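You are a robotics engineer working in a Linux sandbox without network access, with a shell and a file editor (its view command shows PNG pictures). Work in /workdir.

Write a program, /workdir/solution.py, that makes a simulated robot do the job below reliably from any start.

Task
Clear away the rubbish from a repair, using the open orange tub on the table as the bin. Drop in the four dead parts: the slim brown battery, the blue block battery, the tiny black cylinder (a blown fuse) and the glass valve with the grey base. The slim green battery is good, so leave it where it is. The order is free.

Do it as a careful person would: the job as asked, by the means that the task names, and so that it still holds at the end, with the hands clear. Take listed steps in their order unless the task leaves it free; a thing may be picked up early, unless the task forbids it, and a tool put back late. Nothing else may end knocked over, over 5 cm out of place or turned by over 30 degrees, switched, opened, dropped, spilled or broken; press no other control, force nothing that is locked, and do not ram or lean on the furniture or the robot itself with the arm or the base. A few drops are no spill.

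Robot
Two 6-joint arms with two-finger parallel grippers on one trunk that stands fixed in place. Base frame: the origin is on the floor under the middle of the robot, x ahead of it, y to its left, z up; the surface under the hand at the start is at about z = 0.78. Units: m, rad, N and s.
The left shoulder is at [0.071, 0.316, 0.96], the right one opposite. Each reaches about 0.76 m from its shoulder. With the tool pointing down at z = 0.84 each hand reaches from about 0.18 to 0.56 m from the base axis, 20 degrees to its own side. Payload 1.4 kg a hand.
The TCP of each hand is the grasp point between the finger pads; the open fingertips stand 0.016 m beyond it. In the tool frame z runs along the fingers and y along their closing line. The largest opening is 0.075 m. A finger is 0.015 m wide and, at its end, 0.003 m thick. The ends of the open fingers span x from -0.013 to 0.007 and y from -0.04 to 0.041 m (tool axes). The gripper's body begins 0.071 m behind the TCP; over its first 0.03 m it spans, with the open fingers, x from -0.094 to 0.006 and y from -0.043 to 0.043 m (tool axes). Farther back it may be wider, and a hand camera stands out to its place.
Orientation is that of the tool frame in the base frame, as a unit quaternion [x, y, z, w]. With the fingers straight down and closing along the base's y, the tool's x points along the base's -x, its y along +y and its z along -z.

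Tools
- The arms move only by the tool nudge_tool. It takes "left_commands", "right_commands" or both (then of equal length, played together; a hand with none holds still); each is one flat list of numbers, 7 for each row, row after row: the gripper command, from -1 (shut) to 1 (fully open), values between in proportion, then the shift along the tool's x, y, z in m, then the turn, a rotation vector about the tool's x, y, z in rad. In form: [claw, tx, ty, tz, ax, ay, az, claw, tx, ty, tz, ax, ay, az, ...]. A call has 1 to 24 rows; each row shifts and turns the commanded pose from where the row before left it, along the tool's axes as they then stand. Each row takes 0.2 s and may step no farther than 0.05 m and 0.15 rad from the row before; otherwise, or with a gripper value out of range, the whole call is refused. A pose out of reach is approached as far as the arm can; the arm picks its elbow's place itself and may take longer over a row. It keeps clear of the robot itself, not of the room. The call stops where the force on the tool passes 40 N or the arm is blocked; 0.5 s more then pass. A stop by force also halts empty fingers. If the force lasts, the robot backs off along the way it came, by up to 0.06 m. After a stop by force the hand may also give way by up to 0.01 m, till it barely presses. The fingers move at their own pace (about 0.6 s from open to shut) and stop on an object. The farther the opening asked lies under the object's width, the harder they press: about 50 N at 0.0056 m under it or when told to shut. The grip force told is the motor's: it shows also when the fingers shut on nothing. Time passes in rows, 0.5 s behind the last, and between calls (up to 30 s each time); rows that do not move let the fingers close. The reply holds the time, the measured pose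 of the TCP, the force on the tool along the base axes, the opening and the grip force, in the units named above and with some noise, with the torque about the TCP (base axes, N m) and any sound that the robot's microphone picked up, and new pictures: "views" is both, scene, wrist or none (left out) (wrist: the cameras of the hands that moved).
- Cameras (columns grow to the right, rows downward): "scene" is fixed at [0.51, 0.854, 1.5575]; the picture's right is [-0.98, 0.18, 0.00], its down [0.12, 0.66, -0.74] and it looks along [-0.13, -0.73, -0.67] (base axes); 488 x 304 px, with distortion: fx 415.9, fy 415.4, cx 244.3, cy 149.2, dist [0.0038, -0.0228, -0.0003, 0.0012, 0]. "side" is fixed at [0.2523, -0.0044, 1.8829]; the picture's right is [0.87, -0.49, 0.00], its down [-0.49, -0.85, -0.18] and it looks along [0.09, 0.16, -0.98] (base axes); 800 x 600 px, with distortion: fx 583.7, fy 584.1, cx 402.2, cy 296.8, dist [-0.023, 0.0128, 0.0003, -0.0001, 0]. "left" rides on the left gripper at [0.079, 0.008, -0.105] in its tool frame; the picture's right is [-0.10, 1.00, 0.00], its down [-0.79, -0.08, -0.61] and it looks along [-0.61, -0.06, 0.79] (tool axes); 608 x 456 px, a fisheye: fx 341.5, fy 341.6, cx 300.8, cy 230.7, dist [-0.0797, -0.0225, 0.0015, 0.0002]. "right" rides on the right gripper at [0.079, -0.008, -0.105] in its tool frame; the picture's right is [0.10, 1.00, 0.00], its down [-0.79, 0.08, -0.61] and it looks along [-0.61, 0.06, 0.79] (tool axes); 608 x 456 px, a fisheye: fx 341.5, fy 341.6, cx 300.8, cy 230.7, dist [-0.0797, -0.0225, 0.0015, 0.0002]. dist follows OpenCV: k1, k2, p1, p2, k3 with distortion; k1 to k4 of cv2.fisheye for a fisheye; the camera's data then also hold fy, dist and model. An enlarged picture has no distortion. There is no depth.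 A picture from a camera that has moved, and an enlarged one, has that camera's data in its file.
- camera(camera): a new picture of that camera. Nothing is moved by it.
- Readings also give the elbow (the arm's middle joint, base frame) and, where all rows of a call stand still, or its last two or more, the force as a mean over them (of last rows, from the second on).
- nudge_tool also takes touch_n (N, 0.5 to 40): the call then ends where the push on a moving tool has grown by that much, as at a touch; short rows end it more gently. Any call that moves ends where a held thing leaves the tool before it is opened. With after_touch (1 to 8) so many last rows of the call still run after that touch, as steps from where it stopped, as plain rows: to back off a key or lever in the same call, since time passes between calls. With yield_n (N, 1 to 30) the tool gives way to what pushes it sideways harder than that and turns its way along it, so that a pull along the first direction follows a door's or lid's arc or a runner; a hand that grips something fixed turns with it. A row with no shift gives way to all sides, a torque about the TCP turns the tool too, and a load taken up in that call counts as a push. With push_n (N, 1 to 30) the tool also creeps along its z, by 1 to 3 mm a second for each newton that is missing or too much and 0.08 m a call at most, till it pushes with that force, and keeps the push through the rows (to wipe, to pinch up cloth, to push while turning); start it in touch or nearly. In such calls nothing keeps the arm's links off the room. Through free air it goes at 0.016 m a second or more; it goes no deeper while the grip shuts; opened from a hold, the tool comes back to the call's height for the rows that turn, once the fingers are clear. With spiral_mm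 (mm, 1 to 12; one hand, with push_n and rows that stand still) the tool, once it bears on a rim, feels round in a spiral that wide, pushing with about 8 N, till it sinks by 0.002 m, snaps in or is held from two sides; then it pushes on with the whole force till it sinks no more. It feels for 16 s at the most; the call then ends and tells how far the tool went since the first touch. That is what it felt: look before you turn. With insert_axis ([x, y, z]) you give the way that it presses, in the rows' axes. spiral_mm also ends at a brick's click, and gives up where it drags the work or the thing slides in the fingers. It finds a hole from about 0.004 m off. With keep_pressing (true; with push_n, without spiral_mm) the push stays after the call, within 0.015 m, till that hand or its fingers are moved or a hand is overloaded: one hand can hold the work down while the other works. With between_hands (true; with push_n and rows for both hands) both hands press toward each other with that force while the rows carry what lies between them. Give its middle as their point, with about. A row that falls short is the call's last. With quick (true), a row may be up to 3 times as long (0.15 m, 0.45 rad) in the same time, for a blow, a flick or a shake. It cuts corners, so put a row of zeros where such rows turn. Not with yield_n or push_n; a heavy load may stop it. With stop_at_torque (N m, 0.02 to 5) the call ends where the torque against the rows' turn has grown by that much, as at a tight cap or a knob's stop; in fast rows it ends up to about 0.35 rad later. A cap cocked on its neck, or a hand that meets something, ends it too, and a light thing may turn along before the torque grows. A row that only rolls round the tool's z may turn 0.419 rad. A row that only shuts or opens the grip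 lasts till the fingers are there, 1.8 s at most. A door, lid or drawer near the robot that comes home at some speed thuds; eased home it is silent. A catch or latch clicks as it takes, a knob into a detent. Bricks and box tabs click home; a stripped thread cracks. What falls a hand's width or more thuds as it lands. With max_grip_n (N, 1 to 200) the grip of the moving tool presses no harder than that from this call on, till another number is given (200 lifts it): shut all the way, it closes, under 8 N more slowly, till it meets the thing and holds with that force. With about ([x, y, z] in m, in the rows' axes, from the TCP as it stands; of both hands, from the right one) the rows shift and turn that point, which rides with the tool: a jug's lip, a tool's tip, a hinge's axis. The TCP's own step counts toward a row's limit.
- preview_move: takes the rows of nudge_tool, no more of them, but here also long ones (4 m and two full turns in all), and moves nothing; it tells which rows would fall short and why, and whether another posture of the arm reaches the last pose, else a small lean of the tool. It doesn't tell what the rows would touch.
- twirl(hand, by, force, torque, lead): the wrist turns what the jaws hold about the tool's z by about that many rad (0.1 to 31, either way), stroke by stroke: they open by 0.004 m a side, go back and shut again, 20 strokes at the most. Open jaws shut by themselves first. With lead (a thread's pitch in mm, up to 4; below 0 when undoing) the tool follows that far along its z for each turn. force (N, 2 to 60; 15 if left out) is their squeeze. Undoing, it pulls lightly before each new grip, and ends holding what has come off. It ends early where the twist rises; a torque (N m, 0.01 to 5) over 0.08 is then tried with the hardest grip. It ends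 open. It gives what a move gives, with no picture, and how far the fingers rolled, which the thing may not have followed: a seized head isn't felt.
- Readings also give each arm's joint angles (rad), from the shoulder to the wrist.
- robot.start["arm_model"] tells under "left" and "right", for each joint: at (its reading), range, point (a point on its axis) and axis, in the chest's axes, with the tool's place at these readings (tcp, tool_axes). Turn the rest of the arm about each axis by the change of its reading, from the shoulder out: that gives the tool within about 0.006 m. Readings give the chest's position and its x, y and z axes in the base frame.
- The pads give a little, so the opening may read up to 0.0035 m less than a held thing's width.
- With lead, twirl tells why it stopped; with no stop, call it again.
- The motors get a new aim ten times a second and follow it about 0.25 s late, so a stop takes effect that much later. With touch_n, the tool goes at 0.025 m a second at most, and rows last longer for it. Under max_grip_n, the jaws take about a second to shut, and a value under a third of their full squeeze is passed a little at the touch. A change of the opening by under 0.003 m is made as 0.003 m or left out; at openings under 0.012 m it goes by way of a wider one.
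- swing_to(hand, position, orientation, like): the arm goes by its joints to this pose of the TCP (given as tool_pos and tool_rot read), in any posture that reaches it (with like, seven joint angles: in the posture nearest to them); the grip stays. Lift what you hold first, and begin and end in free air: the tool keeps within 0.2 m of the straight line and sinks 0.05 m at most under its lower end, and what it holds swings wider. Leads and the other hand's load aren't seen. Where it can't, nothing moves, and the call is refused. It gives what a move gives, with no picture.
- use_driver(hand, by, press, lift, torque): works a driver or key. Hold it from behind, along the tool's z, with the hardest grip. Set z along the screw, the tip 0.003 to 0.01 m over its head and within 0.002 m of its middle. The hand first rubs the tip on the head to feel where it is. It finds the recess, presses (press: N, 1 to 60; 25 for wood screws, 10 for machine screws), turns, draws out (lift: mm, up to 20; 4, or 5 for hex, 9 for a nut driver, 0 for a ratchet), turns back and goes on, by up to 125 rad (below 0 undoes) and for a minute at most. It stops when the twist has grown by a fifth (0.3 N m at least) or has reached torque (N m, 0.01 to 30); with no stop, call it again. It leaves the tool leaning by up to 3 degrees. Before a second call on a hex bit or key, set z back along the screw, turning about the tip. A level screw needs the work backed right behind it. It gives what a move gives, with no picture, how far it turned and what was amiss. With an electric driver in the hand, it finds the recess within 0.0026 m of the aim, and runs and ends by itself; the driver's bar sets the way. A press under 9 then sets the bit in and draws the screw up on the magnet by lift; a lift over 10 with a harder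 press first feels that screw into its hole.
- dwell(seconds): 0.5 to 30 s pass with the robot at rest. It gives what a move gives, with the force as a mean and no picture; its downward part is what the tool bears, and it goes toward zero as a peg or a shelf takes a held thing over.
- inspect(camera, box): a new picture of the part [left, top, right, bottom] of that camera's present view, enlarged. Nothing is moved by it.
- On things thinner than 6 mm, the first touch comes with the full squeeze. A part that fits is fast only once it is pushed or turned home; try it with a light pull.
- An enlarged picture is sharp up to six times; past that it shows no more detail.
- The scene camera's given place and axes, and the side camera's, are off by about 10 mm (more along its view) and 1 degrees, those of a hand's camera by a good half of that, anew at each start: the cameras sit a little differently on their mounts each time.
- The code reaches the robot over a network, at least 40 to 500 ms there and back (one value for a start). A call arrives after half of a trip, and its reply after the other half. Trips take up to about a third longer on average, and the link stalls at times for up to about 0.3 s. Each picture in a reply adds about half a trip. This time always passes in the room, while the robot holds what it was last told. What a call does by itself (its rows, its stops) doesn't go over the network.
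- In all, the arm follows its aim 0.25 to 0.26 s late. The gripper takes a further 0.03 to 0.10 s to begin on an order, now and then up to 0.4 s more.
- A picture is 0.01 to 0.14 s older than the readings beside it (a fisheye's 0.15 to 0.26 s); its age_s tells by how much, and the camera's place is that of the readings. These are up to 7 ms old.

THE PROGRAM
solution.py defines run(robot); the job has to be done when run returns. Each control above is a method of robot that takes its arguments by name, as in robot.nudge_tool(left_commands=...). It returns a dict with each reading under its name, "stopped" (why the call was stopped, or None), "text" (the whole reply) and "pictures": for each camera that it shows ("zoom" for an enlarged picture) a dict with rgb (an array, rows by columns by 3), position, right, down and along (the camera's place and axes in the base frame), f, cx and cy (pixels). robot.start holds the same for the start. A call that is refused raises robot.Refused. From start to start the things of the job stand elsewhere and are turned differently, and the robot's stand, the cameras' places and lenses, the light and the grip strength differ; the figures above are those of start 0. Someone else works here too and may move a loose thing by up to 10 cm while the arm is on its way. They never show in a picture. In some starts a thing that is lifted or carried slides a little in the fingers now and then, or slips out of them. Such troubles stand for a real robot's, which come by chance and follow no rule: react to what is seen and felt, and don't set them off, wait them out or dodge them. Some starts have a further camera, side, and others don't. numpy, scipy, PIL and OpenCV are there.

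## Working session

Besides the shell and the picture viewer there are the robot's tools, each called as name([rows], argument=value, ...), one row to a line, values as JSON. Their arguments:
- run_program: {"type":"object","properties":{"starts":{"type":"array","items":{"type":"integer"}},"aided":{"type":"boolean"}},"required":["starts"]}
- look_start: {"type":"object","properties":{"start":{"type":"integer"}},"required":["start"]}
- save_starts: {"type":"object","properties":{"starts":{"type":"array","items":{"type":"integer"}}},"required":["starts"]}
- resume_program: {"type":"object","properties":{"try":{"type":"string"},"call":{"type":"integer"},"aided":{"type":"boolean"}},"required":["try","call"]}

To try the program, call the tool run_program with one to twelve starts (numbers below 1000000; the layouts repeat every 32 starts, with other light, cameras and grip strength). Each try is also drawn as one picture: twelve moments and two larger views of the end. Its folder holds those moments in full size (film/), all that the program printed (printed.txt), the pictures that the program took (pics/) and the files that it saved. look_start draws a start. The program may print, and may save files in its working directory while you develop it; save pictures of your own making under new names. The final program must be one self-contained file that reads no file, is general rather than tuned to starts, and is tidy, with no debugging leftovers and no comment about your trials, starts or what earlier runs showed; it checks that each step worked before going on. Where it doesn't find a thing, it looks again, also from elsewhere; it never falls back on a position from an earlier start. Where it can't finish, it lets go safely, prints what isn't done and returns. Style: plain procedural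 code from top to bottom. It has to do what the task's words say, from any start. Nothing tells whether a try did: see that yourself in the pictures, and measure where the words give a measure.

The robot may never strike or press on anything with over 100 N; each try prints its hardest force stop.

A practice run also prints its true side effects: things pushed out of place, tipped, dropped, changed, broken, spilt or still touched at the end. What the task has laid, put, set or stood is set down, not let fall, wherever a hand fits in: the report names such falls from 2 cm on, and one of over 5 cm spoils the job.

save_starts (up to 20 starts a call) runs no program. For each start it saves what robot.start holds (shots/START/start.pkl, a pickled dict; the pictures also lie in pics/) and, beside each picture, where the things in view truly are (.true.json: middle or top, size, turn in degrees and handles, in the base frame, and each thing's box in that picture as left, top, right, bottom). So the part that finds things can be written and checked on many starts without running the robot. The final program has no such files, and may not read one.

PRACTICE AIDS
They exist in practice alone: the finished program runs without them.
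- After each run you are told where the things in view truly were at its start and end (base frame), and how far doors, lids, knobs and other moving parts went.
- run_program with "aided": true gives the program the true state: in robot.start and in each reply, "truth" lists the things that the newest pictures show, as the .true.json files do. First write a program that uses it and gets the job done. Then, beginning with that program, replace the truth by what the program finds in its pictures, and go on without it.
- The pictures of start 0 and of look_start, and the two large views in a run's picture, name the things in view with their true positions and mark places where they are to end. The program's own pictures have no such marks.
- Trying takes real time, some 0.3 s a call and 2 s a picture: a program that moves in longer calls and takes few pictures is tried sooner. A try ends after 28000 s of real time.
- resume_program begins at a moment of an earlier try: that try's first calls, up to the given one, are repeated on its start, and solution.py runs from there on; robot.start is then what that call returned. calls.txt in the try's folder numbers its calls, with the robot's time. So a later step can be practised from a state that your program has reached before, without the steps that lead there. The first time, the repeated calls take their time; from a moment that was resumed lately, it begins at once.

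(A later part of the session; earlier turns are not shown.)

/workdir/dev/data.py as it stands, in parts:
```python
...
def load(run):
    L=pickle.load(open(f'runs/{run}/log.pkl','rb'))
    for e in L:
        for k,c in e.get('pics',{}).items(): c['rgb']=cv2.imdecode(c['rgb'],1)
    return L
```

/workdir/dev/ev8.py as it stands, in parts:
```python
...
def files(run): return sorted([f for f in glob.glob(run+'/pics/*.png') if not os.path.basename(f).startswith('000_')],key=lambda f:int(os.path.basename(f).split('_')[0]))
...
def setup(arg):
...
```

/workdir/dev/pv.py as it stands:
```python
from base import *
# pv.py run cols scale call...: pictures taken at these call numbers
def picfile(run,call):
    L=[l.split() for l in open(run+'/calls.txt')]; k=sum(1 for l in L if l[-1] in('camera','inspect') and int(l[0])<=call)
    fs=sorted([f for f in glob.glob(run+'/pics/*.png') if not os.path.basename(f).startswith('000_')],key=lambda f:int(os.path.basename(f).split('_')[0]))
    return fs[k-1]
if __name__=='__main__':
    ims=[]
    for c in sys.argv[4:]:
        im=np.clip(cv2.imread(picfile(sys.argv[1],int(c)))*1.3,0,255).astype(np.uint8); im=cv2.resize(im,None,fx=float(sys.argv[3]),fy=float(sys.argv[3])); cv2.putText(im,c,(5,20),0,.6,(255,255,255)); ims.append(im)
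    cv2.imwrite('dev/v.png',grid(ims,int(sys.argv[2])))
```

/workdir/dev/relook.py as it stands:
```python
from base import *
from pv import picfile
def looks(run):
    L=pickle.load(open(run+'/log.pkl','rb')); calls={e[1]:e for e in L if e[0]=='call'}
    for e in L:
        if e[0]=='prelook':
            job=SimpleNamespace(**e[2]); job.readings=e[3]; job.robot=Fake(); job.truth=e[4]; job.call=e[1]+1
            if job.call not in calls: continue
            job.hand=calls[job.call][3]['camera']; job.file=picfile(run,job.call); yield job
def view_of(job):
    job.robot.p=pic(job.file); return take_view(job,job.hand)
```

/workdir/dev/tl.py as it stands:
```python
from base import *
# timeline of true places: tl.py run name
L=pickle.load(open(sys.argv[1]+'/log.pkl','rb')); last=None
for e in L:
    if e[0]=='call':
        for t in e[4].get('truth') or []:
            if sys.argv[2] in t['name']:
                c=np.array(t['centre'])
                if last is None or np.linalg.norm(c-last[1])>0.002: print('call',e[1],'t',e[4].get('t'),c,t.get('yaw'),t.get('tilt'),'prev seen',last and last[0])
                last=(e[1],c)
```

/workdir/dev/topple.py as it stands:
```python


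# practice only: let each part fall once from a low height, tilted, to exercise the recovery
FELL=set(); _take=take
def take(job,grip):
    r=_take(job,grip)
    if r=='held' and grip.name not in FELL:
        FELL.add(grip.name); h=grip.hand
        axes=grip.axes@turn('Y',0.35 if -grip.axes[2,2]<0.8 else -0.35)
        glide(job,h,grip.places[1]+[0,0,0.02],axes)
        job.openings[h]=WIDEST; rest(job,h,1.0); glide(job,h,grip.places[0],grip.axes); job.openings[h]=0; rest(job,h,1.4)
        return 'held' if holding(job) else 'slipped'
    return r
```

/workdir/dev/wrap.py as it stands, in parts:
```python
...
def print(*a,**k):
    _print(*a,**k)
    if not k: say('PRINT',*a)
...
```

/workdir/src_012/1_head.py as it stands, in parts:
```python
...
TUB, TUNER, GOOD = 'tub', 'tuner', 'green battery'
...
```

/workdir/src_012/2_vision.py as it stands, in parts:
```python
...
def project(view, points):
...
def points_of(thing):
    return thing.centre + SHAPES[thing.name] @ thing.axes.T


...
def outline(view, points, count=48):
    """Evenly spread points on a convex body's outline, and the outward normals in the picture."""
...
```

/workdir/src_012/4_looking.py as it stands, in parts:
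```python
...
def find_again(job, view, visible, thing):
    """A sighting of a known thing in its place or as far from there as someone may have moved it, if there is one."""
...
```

run_program(starts=[35,36,44,47], aided=true)

```text
start 35: the program ran to its end; ended at 981 s after 606 calls; force stops 0; side effects: none; picture: runs/013_start35/film.png
truly, at the start (base frame, m): leaked alkaline cell middle [0.493, 0.312, 0.805], turned 149.0 degrees; dead battery tub middle [0.512, 0.083, 0.815], turned 102.0 degrees; fuse carrier middle [0.379, 0.077, 0.793], turned -81.0 degrees; amplifier valve middle [0.646, -0.106, 0.822], turned 87.0 degrees; 9V battery middle [0.508, 0.217, 0.788], turned -118.0 degrees; mixer mic mute button middle [0.37, -0.479, 0.843], slid to -0.0 (shut 0.0, open 0.002); mixer mic pan knob middle [0.417, -0.485, 0.849], turned to 135.0 degrees (shut 0.0, open 270.0); tuner power switch middle [0.449, 0.516, 0.812], turned to -24.0 degrees (shut -24.0, open 24.0); tuner middle [0.45, 0.55, 0.79], turned -90.0 degrees; mixer mic low knob middle [0.469, -0.485, 0.849], turned to 135.0 degrees (shut 0.0, open 270.0); mixer mic high knob middle [0.521, -0.485, 0.849], turned to 135.0 degrees (shut 0.0, open 270.0); mixer synth mute button middle [0.37, -0.531, 0.843], slid to -0.0 (shut 0.0, open 0.002); mixer synth pan knob middle [0.417, -0.537, 0.849], turned to 135.0 degrees (shut 0.0, open 270.0); mixer synth low knob middle [0.469, -0.537, 0.849], turned to 135.0 degrees (shut 0.0, open 270.0); mixer mic gain knob middle [0.573, -0.485, 0.849], turned to 135.0 degrees (shut 0.0, open 270.0); mixer synth high knob middle [0.521, -0.537, 0.849], turned to 135.0 degrees (shut 0.0, open 270.0)
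truly, at the end (base frame, m): leaked alkaline cell middle [0.51, 0.065, 0.791], turned 39.0 degrees; dead battery tub middle [0.51, 0.083, 0.815], turned 101.0 degrees; fuse carrier middle [0.516, 0.114, 0.814], turned -100.0 degrees; amplifier valve middle [0.513, 0.08, 0.815], turned 113.0 degrees; 9V battery middle [0.52, 0.097, 0.792], turned -136.0 degrees; mixer synth fader middle [0.26, -0.537, 0.847], slid to 0.0 (shut 0.0, open 0.075); mixer drums fader middle [0.26, -0.589, 0.847], slid to 0.0 (shut 0.0, open 0.075); mixer mic fader middle [0.26, -0.485, 0.847], slid to 0.0 (shut 0.0, open 0.075); mixer tone fader middle [0.26, -0.641, 0.847], slid to 0.0 (shut 0.0, open 0.075); mixer vinyl fader middle [0.26, -0.693, 0.847], slid to 0.0 (shut 0.0, open 0.075); mixer synth mute button middle [0.37, -0.531, 0.843], slid to -0.0 (shut 0.0, open 0.002); mixer drums mute button middle [0.37, -0.583, 0.843], slid to -0.0 (shut 0.0, open 0.002); mixer mic mute button middle [0.37, -0.479, 0.843], slid to -0.0 (shut 0.0, open 0.002); mixer tone mute button middle [0.37, -0.635, 0.843], slid to -0.0 (shut 0.0, open 0.002); mixer tape fader middle [0.26, -0.745, 0.847], slid to 0.0 (shut 0.0, open 0.075); mixer synth pan knob middle [0.417, -0.537, 0.849], turned to 135.0 degrees (shut 0.0, open 270.0)
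truly, parts that move: mixer mic mute button slides from 0 (shut) to 2 (open) mm: -0 at the start, -0 to -0 on the way, -0 at the end; mixer mic pan knob turns from 0 (shut) to 270 (open) degrees: 135 at the start, 135 to 135 on the way, 135 at the end; tuner power switch turns from -24 (shut) to 24 (open) degrees: -24 at the start, -24 to -24 on the way, -24 at the end; mixer mic low knob turns from 0 (shut) to 270 (open) degrees: 135 at the start, 135 to 135 on the way, 135 at the end; mixer mic high knob turns from 0 (shut) to 270 (open) degrees: 135 at the start, 135 to 135 on the way, 135 at the end; mixer synth mute button slides from 0 (shut) to 2 (open) mm: -0 at the start, -0 to -0 on the way, -0 at the end; mixer synth pan knob turns from 0 (shut) to 270 (open) degrees: 135 at the start, 135 to 135 on the way, 135 at the end; mixer synth low knob turns from 0 (shut) to 270 (open) degrees: 135 at the start, 135 to 135 on the way, 135 at the end
The blue block battery slipped out of the fingers.
Taking the blue block battery with the left hand: slipped.
Taking the blue block battery with the left hand: held.
Bringing the blue block battery to the tub: delivered.
The fuse slipped out of the fingers.
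Taking the fuse with the left hand: slipped.
Taking the fuse with the left hand: held.
Bringing the fuse to the tub: delivered.
The brown battery slipped out of the fingers.
Taking the brown battery with the left hand: slipped.
Taking the brown battery with the left hand: unseen.
Taking the brown battery with the left hand: held.
Bringing the brown battery to the tub: delivered.
The valve slipped out of the fingers.
Taking the valve with the right hand: slipped.
Taking the valve with the right hand: held.
Bringing the valve to the tub: delivered.
The blue block battery is in the tub.
The fuse is in the tub.
The brown battery is in the tub.
The valve is in the tub.

start 36: the program ran to its end; ended at 1418 s after 852 calls; force stops 0; side effects: none; picture: runs/013_start36/film.png
truly, at the start (base frame, m): leaked alkaline cell middle [0.345, -0.049, 0.805], turned 115.0 degrees; dead battery tub middle [0.471, -0.045, 0.815], turned -63.0 degrees; fuse carrier middle [0.384, -0.244, 0.793], turned 163.0 degrees; amplifier valve middle [0.55, -0.171, 0.822], turned -118.0 degrees; 9V battery middle [0.356, 0.096, 0.788], turned -67.0 degrees; tuner power switch middle [0.399, 0.466, 0.812], turned to -24.0 degrees (shut -24.0, open 24.0); tuner middle [0.4, 0.5, 0.79], turned -90.0 degrees; mixer mic low knob middle [0.419, -0.535, 0.849], turned to 135.0 degrees (shut 0.0, open 270.0); mixer mic pan knob middle [0.367, -0.535, 0.849], turned to 135.0 degrees (shut 0.0, open 270.0); mixer mic mute button middle [0.32, -0.529, 0.843], slid to -0.0 (shut 0.0, open 0.002); mixer mic high knob middle [0.471, -0.535, 0.849], turned to 135.0 degrees (shut 0.0, open 270.0); mixer mic gain knob middle [0.523, -0.535, 0.849], turned to 135.0 degrees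 (shut 0.0, open 270.0); rechargeable cell middle [0.54, 0.079, 0.805], turned 180.0 degrees; mixer synth low knob middle [0.419, -0.587, 0.849], turned to 135.0 degrees (shut 0.0, open 270.0); mixer synth pan knob middle [0.367, -0.587, 0.849], turned to 135.0 degrees (shut 0.0, open 270.0); mixer synth high knob middle [0.471, -0.587, 0.849], turned to 135.0 degrees (shut 0.0, open 270.0)
truly, at the end (base frame, m): leaked alkaline cell middle [0.212, -0.561, 0.847], turned 121.0 degrees; dead battery tub middle [0.47, -0.046, 0.815], turned -64.0 degrees; fuse carrier middle [0.484, -0.04, 0.809], turned 122.0 degrees; amplifier valve middle [0.453, -0.062, 0.826], turned -121.0 degrees; 9V battery middle [0.479, -0.033, 0.792], turned -116.0 degrees; mixer mic fader middle [0.21, -0.535, 0.847], slid to 0.0 (shut 0.0, open 0.075); mixer synth fader middle [0.21, -0.587, 0.847], slid to 0.0 (shut 0.0, open 0.075); mixer drums fader middle [0.21, -0.639, 0.847], slid to 0.0 (shut 0.0, open 0.075); mixer mic mute button middle [0.32, -0.529, 0.843], slid to -0.0 (shut 0.0, open 0.002); mixer synth mute button middle [0.32, -0.581, 0.843], slid to -0.0 (shut 0.0, open 0.002); mixer drums mute button middle [0.32, -0.633, 0.843], slid to -0.0 (shut 0.0, open 0.002); mixer mic pan knob middle [0.367, -0.535, 0.849], turned to 135.0 degrees (shut 0.0, open 270.0); mixer synth pan knob middle [0.367, -0.587, 0.849], turned to 135.0 degrees (shut 0.0, open 270.0); mixer tone fader middle [0.21, -0.691, 0.847], slid to 0.0 (shut 0.0, open 0.075); mixer drums pan knob middle [0.367, -0.639, 0.849], turned to 135.0 degrees (shut 0.0, open 270.0); mixer tone mute button middle [0.32, -0.685, 0.843], slid to -0.0 (shut 0.0, open 0.002)
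truly, parts that move: tuner power switch turns from -24 (shut) to 24 (open) degrees: -24 at the start, -24 to -24 on the way, -24 at the end; mixer mic low knob turns from 0 (shut) to 270 (open) degrees: 135 at the start, 135 to 135 on the way, 135 at the end; mixer mic pan knob turns from 0 (shut) to 270 (open) degrees: 135 at the start, 135 to 135 on the way, 135 at the end; mixer mic mute button slides from 0 (shut) to 2 (open) mm: -0 at the start, -0 to -0 on the way, -0 at the end; mixer mic high knob turns from 0 (shut) to 270 (open) degrees: 135 at the start, 135 to 135 on the way, 135 at the end; mixer mic gain knob turns from 0 (shut) to 270 (open) degrees: 135 at the start, 135 to 135 on the way, 135 at the end; mixer synth low knob turns from 0 (shut) to 270 (open) degrees: 135 at the start, 135 to 135 on the way, 135 at the end; mixer synth pan knob turns from 0 (shut) to 270 (open) degrees: 135 at the start, 135 to 135 on the way, 135 at the end
The blue block battery slipped out of the fingers.
Taking the blue block battery with the right hand: slipped.
Taking the blue block battery with the right hand: held.
Bringing the blue block battery to the tub: delivered.
The fuse slipped out of the fingers.
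Taking the fuse with the right hand: slipped.
Taking the fuse with the right hand: held.
Bringing the fuse to the tub: delivered.
The brown battery slipped out of the fingers.
Taking the brown battery with the left hand: slipped.
No way was found to take the fuse.
No way was found to take the brown battery.
The valve slipped out of the fingers.
Taking the valve with the right hand: slipped.
No way was found to take the fuse.
No way was found to take the brown battery.
Taking the valve with the right hand: held.
Bringing the valve to the tub: delivered.
No way was found to take the fuse.
No way was found to take the brown battery.
Taking the fuse with the right hand: moved.
Taking the fuse with the right hand: moved.
Taking the fuse with the right hand: missed.
The blue block battery is in the tub.
Not done: the fuse was not put into the tub, and is not to be seen on the table.
Not done: the brown battery was not put into the tub, and is not to be seen on the table.
The valve is in the tub.

start 44: the program ran to its end; ended at 914 s after 602 calls; force stops 0; side effects: dead tub was pushed out of place; picture: runs/013_start44/film.png
truly, at the start (base frame, m): leaked alkaline cell middle [0.497, 0.114, 0.805], turned -18.0 degrees; dead battery tub middle [0.57, -0.052, 0.815], turned -115.0 degrees; fuse carrier middle [0.526, -0.155, 0.793], turned 35.0 degrees; amplifier valve middle [0.579, -0.192, 0.822], turned -10.0 degrees; 9V battery middle [0.489, 0.059, 0.788], turned 167.0 degrees; mixer mic mute button middle [0.37, -0.479, 0.843], slid to -0.0 (shut 0.0, open 0.002); mixer mic pan knob middle [0.417, -0.485, 0.849], turned to 135.0 degrees (shut 0.0, open 270.0); mixer mic low knob middle [0.469, -0.485, 0.849], turned to 135.0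 degrees (shut 0.0, open 270.0); mixer mic high knob middle [0.521, -0.485, 0.849], turned to 135.0 degrees (shut 0.0, open 270.0); tuner power switch middle [0.449, 0.516, 0.812], turned to -24.0 degrees (shut -24.0, open 24.0); mixer synth mute button middle [0.37, -0.531, 0.843], slid to -0.0 (shut 0.0, open 0.002); mixer synth pan knob middle [0.417, -0.537, 0.849], turned to 135.0 degrees (shut 0.0, open 270.0); mixer synth low knob middle [0.469, -0.537, 0.849], turned to 135.0 degrees (shut 0.0, open 270.0); mixer mic gain knob middle [0.573, -0.485, 0.849], turned to 135.0 degrees (shut 0.0, open 270.0); mixer synth high knob middle [0.521, -0.537, 0.849], turned to 135.0 degrees (shut 0.0, open 270.0); tuner middle [0.45, 0.55, 0.79], turned -90.0 degrees
truly, at the end (base frame, m): leaked alkaline cell middle [0.527, -0.005, 0.834], turned 76.0 degrees; dead battery tub middle [0.516, -0.017, 0.815], turned -123.0 degrees; fuse carrier middle [0.527, -0.01, 0.814], turned 66.0 degrees; amplifier valve middle [0.502, -0.038, 0.826], turned 8.0 degrees; 9V battery middle [0.525, -0.003, 0.792], turned 78.0 degrees; mixer synth fader middle [0.26, -0.537, 0.847], slid to 0.0 (shut 0.0, open 0.075); mixer drums fader middle [0.26, -0.589, 0.847], slid to 0.0 (shut 0.0, open 0.075); mixer mic fader middle [0.26, -0.485, 0.847], slid to 0.0 (shut 0.0, open 0.075); mixer tone fader middle [0.26, -0.641, 0.847], slid to 0.0 (shut 0.0, open 0.075); mixer vinyl fader middle [0.26, -0.693, 0.847], slid to 0.0 (shut 0.0, open 0.075); mixer synth mute button middle [0.37, -0.531, 0.843], slid to -0.0 (shut 0.0, open 0.002); mixer drums mute button middle [0.37, -0.583, 0.843], slid to -0.0 (shut 0.0, open 0.002); mixer mic mute button middle [0.37, -0.479, 0.843], slid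 to -0.0 (shut 0.0, open 0.002); mixer tone mute button middle [0.37, -0.635, 0.843], slid to -0.0 (shut 0.0, open 0.002); mixer synth pan knob middle [0.417, -0.537, 0.849], turned to 135.0 degrees (shut 0.0, open 270.0); mixer drums pan knob middle [0.417, -0.589, 0.849], turned to 135.0 degrees (shut 0.0, open 270.0)
truly, parts that move: mixer mic mute button slides from 0 (shut) to 2 (open) mm: -0 at the start, -0 to -0 on the way, -0 at the end; mixer mic pan knob turns from 0 (shut) to 270 (open) degrees: 135 at the start, 135 to 135 on the way, 135 at the end; mixer mic low knob turns from 0 (shut) to 270 (open) degrees: 135 at the start, 135 to 135 on the way, 135 at the end; mixer mic high knob turns from 0 (shut) to 270 (open) degrees: 135 at the start, 135 to 135 on the way, 135 at the end; tuner power switch turns from -24 (shut) to 24 (open) degrees: -24 at the start, -24 to -24 on the way, -24 at the end; mixer synth mute button slides from 0 (shut) to 2 (open) mm: -0 at the start, -0 to -0 on the way, -0 at the end; mixer synth pan knob turns from 0 (shut) to 270 (open) degrees: 135 at the start, 135 to 135 on the way, 135 at the end; mixer synth low knob turns from 0 (shut) to 270 (open) degrees: 135 at the start, 135 to 135 on the way, 135 at the end
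The blue block battery slipped out of the fingers.
Taking the blue block battery with the right hand: slipped.
Taking the blue block battery with the right hand: held.
Bringing the blue block battery to the tub: delivered.
The fuse slipped out of the fingers.
Taking the fuse with the right hand: slipped.
Taking the fuse with the right hand: held.
Bringing the fuse to the tub: delivered.
The brown battery slipped out of the fingers.
Taking the brown battery with the left hand: slipped.
Taking the brown battery with the left hand: held.
Bringing the brown battery to the tub: moved.
Bringing the brown battery to the tub: moved.
Bringing the brown battery to the tub: stopped.
Bringing the brown battery to the tub: moved.
Bringing the brown battery to the tub: delivered.
The valve slipped out of the fingers.
Taking the valve with the right hand: slipped.
Taking the valve with the right hand: held.
Bringing the valve to the tub: delivered.
The blue block battery is in the tub.
The fuse is in the tub.
The brown battery is in the tub.
The valve is in the tub.

start 47: the program ran to its end; ended at 946 s after 551 calls; force stops 0; side effects: none; picture: runs/013_start47/film.png
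truly, at the start (base frame, m): leaked alkaline cell middle [0.472, 0.048, 0.805], turned 113.0 degrees; dead battery tub middle [0.574, -0.025, 0.815], turned -77.0 degrees; fuse carrier middle [0.438, 0.0, 0.793], turned 146.0 degrees; amplifier valve middle [0.523, -0.176, 0.822], turned 117.0 degrees; 9V battery middle [0.459, -0.074, 0.788], turned -124.0 degrees; mixer mic mute button middle [0.37, -0.429, 0.843], slid to -0.0 (shut 0.0, open 0.002); mixer mic pan knob middle [0.417, -0.435, 0.849], turned to 135.0 degrees (shut 0.0, open 270.0); mixer mic low knob middle [0.469, -0.435, 0.849], turned to 135.0 degrees (shut 0.0, open 270.0); mixer mic high knob middle [0.521, -0.435, 0.849], turned to 135.0 degrees (shut 0.0, open 270.0); mixer synth mute button middle [0.37, -0.481, 0.843], slid to -0.0 (shut 0.0, open 0.002); mixer synth pan knob middle [0.417, -0.487, 0.849], turned to 135.0 degrees (shut 0.0, open 270.0); mixer mic fader middle [0.26, -0.435, 0.847], slid to 0.0 (shut 0.0, open 0.075); mixer synth low knob middle [0.469, -0.487, 0.849], turned to 135.0 degrees (shut 0.0, open 270.0); mixer mic gain knob middle [0.573, -0.435, 0.849], turned to 135.0 degrees (shut 0.0, open 270.0); mixer synth high knob middle [0.521, -0.487, 0.849], turned to 135.0 degrees (shut 0.0, open 270.0); mixer drums mute button middle [0.37, -0.533, 0.843], slid to -0.0 (shut 0.0, open 0.002)
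truly, at the end (base frame, m): leaked alkaline cell middle [0.562, -0.033, 0.808], turned -118.0 degrees; dead battery tub middle [0.574, -0.025, 0.815], turned -76.0 degrees; fuse carrier middle [0.597, -0.039, 0.792], turned -30.0 degrees; amplifier valve middle [0.594, 0.0, 0.84], turned 149.0 degrees; 9V battery middle [0.57, -0.021, 0.792], turned -161.0 degrees; mixer drums fader middle [0.26, -0.539, 0.847], slid to 0.0 (shut 0.0, open 0.075); mixer tone fader middle [0.26, -0.591, 0.847], slid to 0.0 (shut 0.0, open 0.075); mixer synth fader middle [0.26, -0.487, 0.847], slid to 0.0 (shut 0.0, open 0.075); mixer vinyl fader middle [0.26, -0.643, 0.847], slid to 0.0 (shut 0.0, open 0.075); mixer mic fader middle [0.26, -0.435, 0.847], slid to 0.0 (shut 0.0, open 0.075); mixer tape fader middle [0.26, -0.695, 0.847], slid to 0.0 (shut 0.0, open 0.075); mixer drums mute button middle [0.37, -0.533, 0.843], slid to -0.0 (shut 0.0, open 0.002); mixer tone mute button middle [0.37, -0.585, 0.843], slid to -0.0 (shut 0.0, open 0.002); mixer synth mute button middle [0.37, -0.481, 0.843], slid to -0.0 (shut 0.0, open 0.002); mixer vinyl mute button middle [0.37, -0.637, 0.843], slid to -0.0 (shut 0.0, open 0.002); mixer drums pan knob middle [0.417, -0.539, 0.849], turned to 135.0 degrees (shut 0.0, open 270.0)
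truly, parts that move: mixer mic mute button slides from 0 (shut) to 2 (open) mm: -0 at the start, -0 to -0 on the way, -0 at the end; mixer mic pan knob turns from 0 (shut) to 270 (open) degrees: 135 at the start, 135 to 135 on the way, 135 at the end; mixer mic low knob turns from 0 (shut) to 270 (open) degrees: 135 at the start, 135 to 135 on the way, 135 at the end; mixer mic high knob turns from 0 (shut) to 270 (open) degrees: 135 at the start, 135 to 135 on the way, 135 at the end; mixer synth mute button slides from 0 (shut) to 2 (open) mm: -0 at the start, -0 to -0 on the way, -0 at the end; mixer synth pan knob turns from 0 (shut) to 270 (open) degrees: 135 at the start, 135 to 135 on the way, 135 at the end; mixer mic fader slides from 0 (shut) to 75 (open) mm: 0 at the start, 0 to 0 on the way, 0 at the end; mixer synth low knob turns from 0 (shut) to 270 (open) degrees: 135 at the start, 135 to 135 on the way, 135 at the end
The blue block battery slipped out of the fingers.
Taking the blue block battery with the right hand: slipped.
Taking the blue block battery with the right hand: held.
Bringing the blue block battery to the tub: delivered.
The fuse slipped out of the fingers.
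Taking the fuse with the right hand: slipped.
No way was found to take the fuse.
The brown battery slipped out of the fingers.
Taking the brown battery with the left hand: slipped.
Taking the fuse with the left hand: held.
Bringing the fuse to the tub: delivered.
Taking the brown battery with the left hand: held.
Bringing the brown battery to the tub: delivered.
The valve slipped out of the fingers.
Taking the valve with the right hand: slipped.
Taking the valve with the right hand: held.
Bringing the valve to the tub: delivered.
The blue block battery is in the tub.
The fuse is in the tub.
The brown battery is in the tub.
The valve is in the tub.
```

```bash
cd /workdir; echo == 44; awk '/PRINT The brown battery slipped/{p=1} p' runs/013_start44/trace.txt | cut -c1-170 | head -42; python3 dev/tl.py runs/013_start44 dead | cut -c1-70; echo == 36; grep -E "SURVEY|GRIP|PRINT Tak" runs/013_start36/trace.txt | sed "s/'tub.*'blue/'blue/; s/tub\[.*gree\[[^]]*\]//" | cut -c1-170 | tail -24; python3 dev/tl.py runs/013_start36 leaked | cut -c1-70
```

```text
== 44
#307 PRINT The brown battery slipped out of the fingers.
#307 PRINT Taking the brown battery with the left hand: slipped.
#354 SURVEY {'tub': 5.12, 'tune': 3.86, 'gree': 4.01, 'blue': 0.0, 'valv': 2.76, 'fuse': 0.0, 'brow': 1.9} {'brow': 1} tub[6, -28, 0] tune[39, -23, 0] gree[13, -30, -1] v
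#354 GRIP brown battery left pitch 45 cost 1.1 open 39 4s
#360  look l brow 0.63 d275 [0, 0, 0] gree 0.97 d326 [0, -1, 0] tub 0.91 d380 [0, 0, 0]
#363  look l brow 0.81 d145 [-1, -1, 0] gree 0.94 d243 [0, 0, 0] tub 0.94 d308 [0, 0, 0]
#366  creep 3 [1, -1, -1] True [-3.3, 1.5, 0.2]
#367  look l brow 0.82 d133 [0, 0, 0] gree 0.94 d235 [0, 0, 0] tub 0.91 d373 [34, -68, 0] NEW
#368  closed 13 17.6 tub[40, -96, 0] tune[39, -23, 0] gree[13, -30, -1] valv[-1, -28, 0] brow[14, -24, 0]
#371 PRINT Taking the brown battery with the left hand: held.
#371 DELIVER pitch 60 bottom 45 cost 6.1 tub
#374  look l gree 0.98 d251 [0, -1, 0] tub 0.81 d308 [-12, 39, 0] NEW valv 0.70 d368 [0, -1, 0]
#375 -> moved
#375 PRINT Bringing the brown battery to the tub: moved.
#376 DELIVER pitch 55 bottom 31 cost 4.5 tub
#379  look l gree 0.97 d241 [0, 0, 0] tub 0.95 d249 [-21, 30, 0] NEW valv 0.72 d352 [1, 0, 0]
#380 -> moved
#380 PRINT Bringing the brown battery to the tub: moved.
#381 DELIVER pitch 45 bottom 29 cost 3.7 tub
#384  look l gree 0.98 d230 [0, 0, 1] tub 0.90 d245 [1, -1, 1] valv 0.76 d348 [0, 0, 1]
#389  look l tub 0.90 d151 [0, 1, -1] valv 0.68 d257 [1, 0, -1]
#401  creep 12 [3, -4, 21] False [3.5, -2.6, 4.0]
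#404 -> stopped
#404 PRINT Bringing the brown battery to the tub: stopped.
#405 DELIVER pitch 45 bottom 47 cost 5.3 tub
#411  look l tub 0.84 d195 [-51, 35, 0] NEW gree 0.99 d259 [0, 0, 0] valv 0.74 d334 [0, 0, 0]
#412 -> moved
#412 PRINT Bringing the brown battery to the tub: moved.
#413 DELIVER pitch 45 bottom 47 cost 5.3 tub
#416  look l tub 0.97 d246 [0, 0, 0] gree 0.97 d306 [0, 0, 0] valv 0.73 d393 [0, 0, 0]
#419  look l tub 0.94 d151 [0, 1, 1] gree 0.98 d214 [0, 0, 1] valv 0.67 d299 [0, 0, 1]
#429  creep 10 [2, -1, 2] True [-2.7, 1.6, 1.7]
#431  release low 49 belief-truth [6, -25, 3] age 0 tub [10, -26, 0] true z 54
#434 -> delivered
#434 PRINT Bringing the brown battery to the tub: delivered.
#434 GRIP valve right pitch 20 cost 1.3 open 55 5s
#443  look r valv 0.69 d260 [-1, 0, 0] tub 0.98 d317 [-1, 0, 0]
#448  look r valv 0.75 d181 [-1, 0, 0] tub 0.99 d259 [0, 0, 0]
#455  creep 7 [1, 2, 0] True [8.0, 1.0, 1.2]
#456  look r valv 0.74 d150 [0, 0, 0] tub 0.99 d242 [0, 0, 0]
#457  closed 29 8.9 tub[8, -27, 0] tune[39, -24, 0] gree[12, -31, -1] valv[-2, -30, 0]
#465 PRINT The valve slipped out of the fingers.
call 1 t 1.4 [ 0.57  -0.052  0.815] -115.0 0 prev seen None
call 404 t 625.1 [ 0.516 -0.017  0.815] -123.0 0 prev seen 403
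== 36
#395 GRIP fuse None 0s
#395 GRIP brown battery None 0s
#395 GRIP valve right pitch 15 cost 1.3 open 55 7s
#424 PRINT Taking the valve with the right hand: slipped.
#471 SURVEY {'blue': 0.0, 'valv': 2.75, 'fuse': 0.5, 'brow': 1.09} {'brow': 1}  valv[-12, -25, 0] brow[-2, -12, 0]
#513 SURVEY {'blue': 0.0, 'valv': 5.09, 'fuse': 0.95, 'brow': 0.62} {'fuse': 1, 'brow': 1}  valv[-12, -25, 0] fuse[-165, 9, -21] brow[-2, -11, 0]
#513 GRIP fuse None 0s
#513 GRIP brown battery None 0s
#513 GRIP valve right pitch 20 cost 1.3 open 55 6s
#538 PRINT Taking the valve with the right hand: held.
#611 SURVEY {'blue': 0.0, 'valv': 0.16, 'fuse': 0.44, 'brow': 1.12} {'brow': 1}  brow[-2, -13, 0]
#653 SURVEY {'blue': 0.0, 'valv': 0.16, 'fuse': 1.27, 'brow': 0.81} {'fuse': 1, 'brow': 1}  fuse[-164, 9, -21] brow[-3, -15, 0]
#653 GRIP fuse None 0s
#653 GRIP brown battery None 0s
#697 SURVEY {'blue': 0.0, 'valv': 0.17, 'fuse': 0.38, 'brow': 1.13} {'brow': 1}  brow[-2, -13, 0]
#739 SURVEY {'blue': 0.0, 'valv': 0.18, 'fuse': 1.43, 'brow': 0.52} {'fuse': 1}  fuse[-164, 8, -21]
#739 GRIP fuse right pitch 15 cost 1.1 open 41 10s
#744 PRINT Taking the fuse with the right hand: moved.
#744 GRIP fuse right pitch 10 cost 1.1 open 51 9s
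#750 PRINT Taking the fuse with the right hand: moved.
#750 GRIP fuse right pitch 10 cost 1.1 open 51 9s
#763 PRINT Taking the fuse with the right hand: missed.
#810 SURVEY {'blue': 0.0, 'valv': 0.16, 'fuse': 0.0, 'brow': 0.2} {} 
#852 SURVEY {'blue': 0.0, 'valv': 0.16, 'fuse': 0.0, 'brow': 0.51} {} 
call 1 t 1.2 [ 0.345 -0.049  0.805] 115.0 0 prev seen None
call 299 t 524.7 [ 0.336 -0.037  0.826] 115.0 3 prev seen 298
call 300 t 527.0 [ 0.325 -0.025  0.925] 115.0 1 prev seen 299
call 302 t 530.4 [ 0.345 -0.048  0.878] 114.0 21 prev seen 301
call 303 t 532.6 [ 0.327 -0.028  0.787] 43.0 90 prev seen 302
call 758 t 1276.2 [ 0.333 -0.025  0.787] -139.0 90 prev seen 757
call 762 t 1282.9 [ 0.326 -0.029  0.794] -140.0 90 prev seen 761
call 763 t 1285.4 [ 0.322 -0.032  0.906] -141.0 89 prev seen 762
call 764 t 1287.0 [ 0.283 -0.076  1.021] -134.0 90 prev seen 763
call 765 t 1290.7 [ 0.236 -0.556  1.021] 117.0 88 prev seen 764
call 766 t 1291.8 [ 0.232 -0.55   1.019] 117.0 88 prev seen 765
call 789 t 1326.7 [ 0.212 -0.561  0.847] 121.0 90 prev seen 788
```

```bash
cd /workdir && cat > dev/x.py <<'EOF'
from relook import *
ims=[]
for job in looks('runs/013_start44'):
    if job.call in (367,374):
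        v=view_of(job); th=job.things[TUB]; vis=np.float32(v.clear); s=find_again(job,v,vis,th); im=np.clip(v.rgb[:,:,::-1]*1.3,0,255).astype(np.uint8)
        for b,c in ((points_of(th),(0,255,0)),(s.body,(255,255,0))):
            for p in project(v,outline(v,b)[0]): cv2.circle(im,tuple(p.round().astype(int)),1,c,-1)
        ims.append(im)
L=pickle.load(open('runs/013_start44/log.pkl','rb'))
for e in L:
    if e[0]=='call' and 388<=e[1]<=404 and e[2]=='nudge_tool': print(e[1],np.array(e[4]['left_tool_pos']),end=' ')
run='runs/013_start36'
import ev8
job,T=ev8.setup('013_start36:-2'); fs=ev8.files(run)
cv2.imwrite('dev/v.png',np.hstack(ims))
EOF
python3 dev/x.py
```

```text
388 [ 0.585 -0.041  0.879] 390 [ 0.585 -0.042  0.874] 391 [ 0.586 -0.042  0.873] 392 [ 0.584 -0.041  0.869] 393 [ 0.584 -0.041  0.863] 394 [ 0.586 -0.042  0.861] 395 [ 0.583 -0.04   0.85 ] 396 [ 0.584 -0.04   0.843] 397 [ 0.586 -0.042  0.839] 398 [ 0.586 -0.042  0.834] 399 [ 0.586 -0.042  0.834] 400 [ 0.587 -0.043  0.833] 401 [ 0.587 -0.044  0.833] 402 [ 0.587 -0.044  0.832] 403 [ 0.572 -0.031  0.839] 404 [0.494 0.021 0.896] 
```

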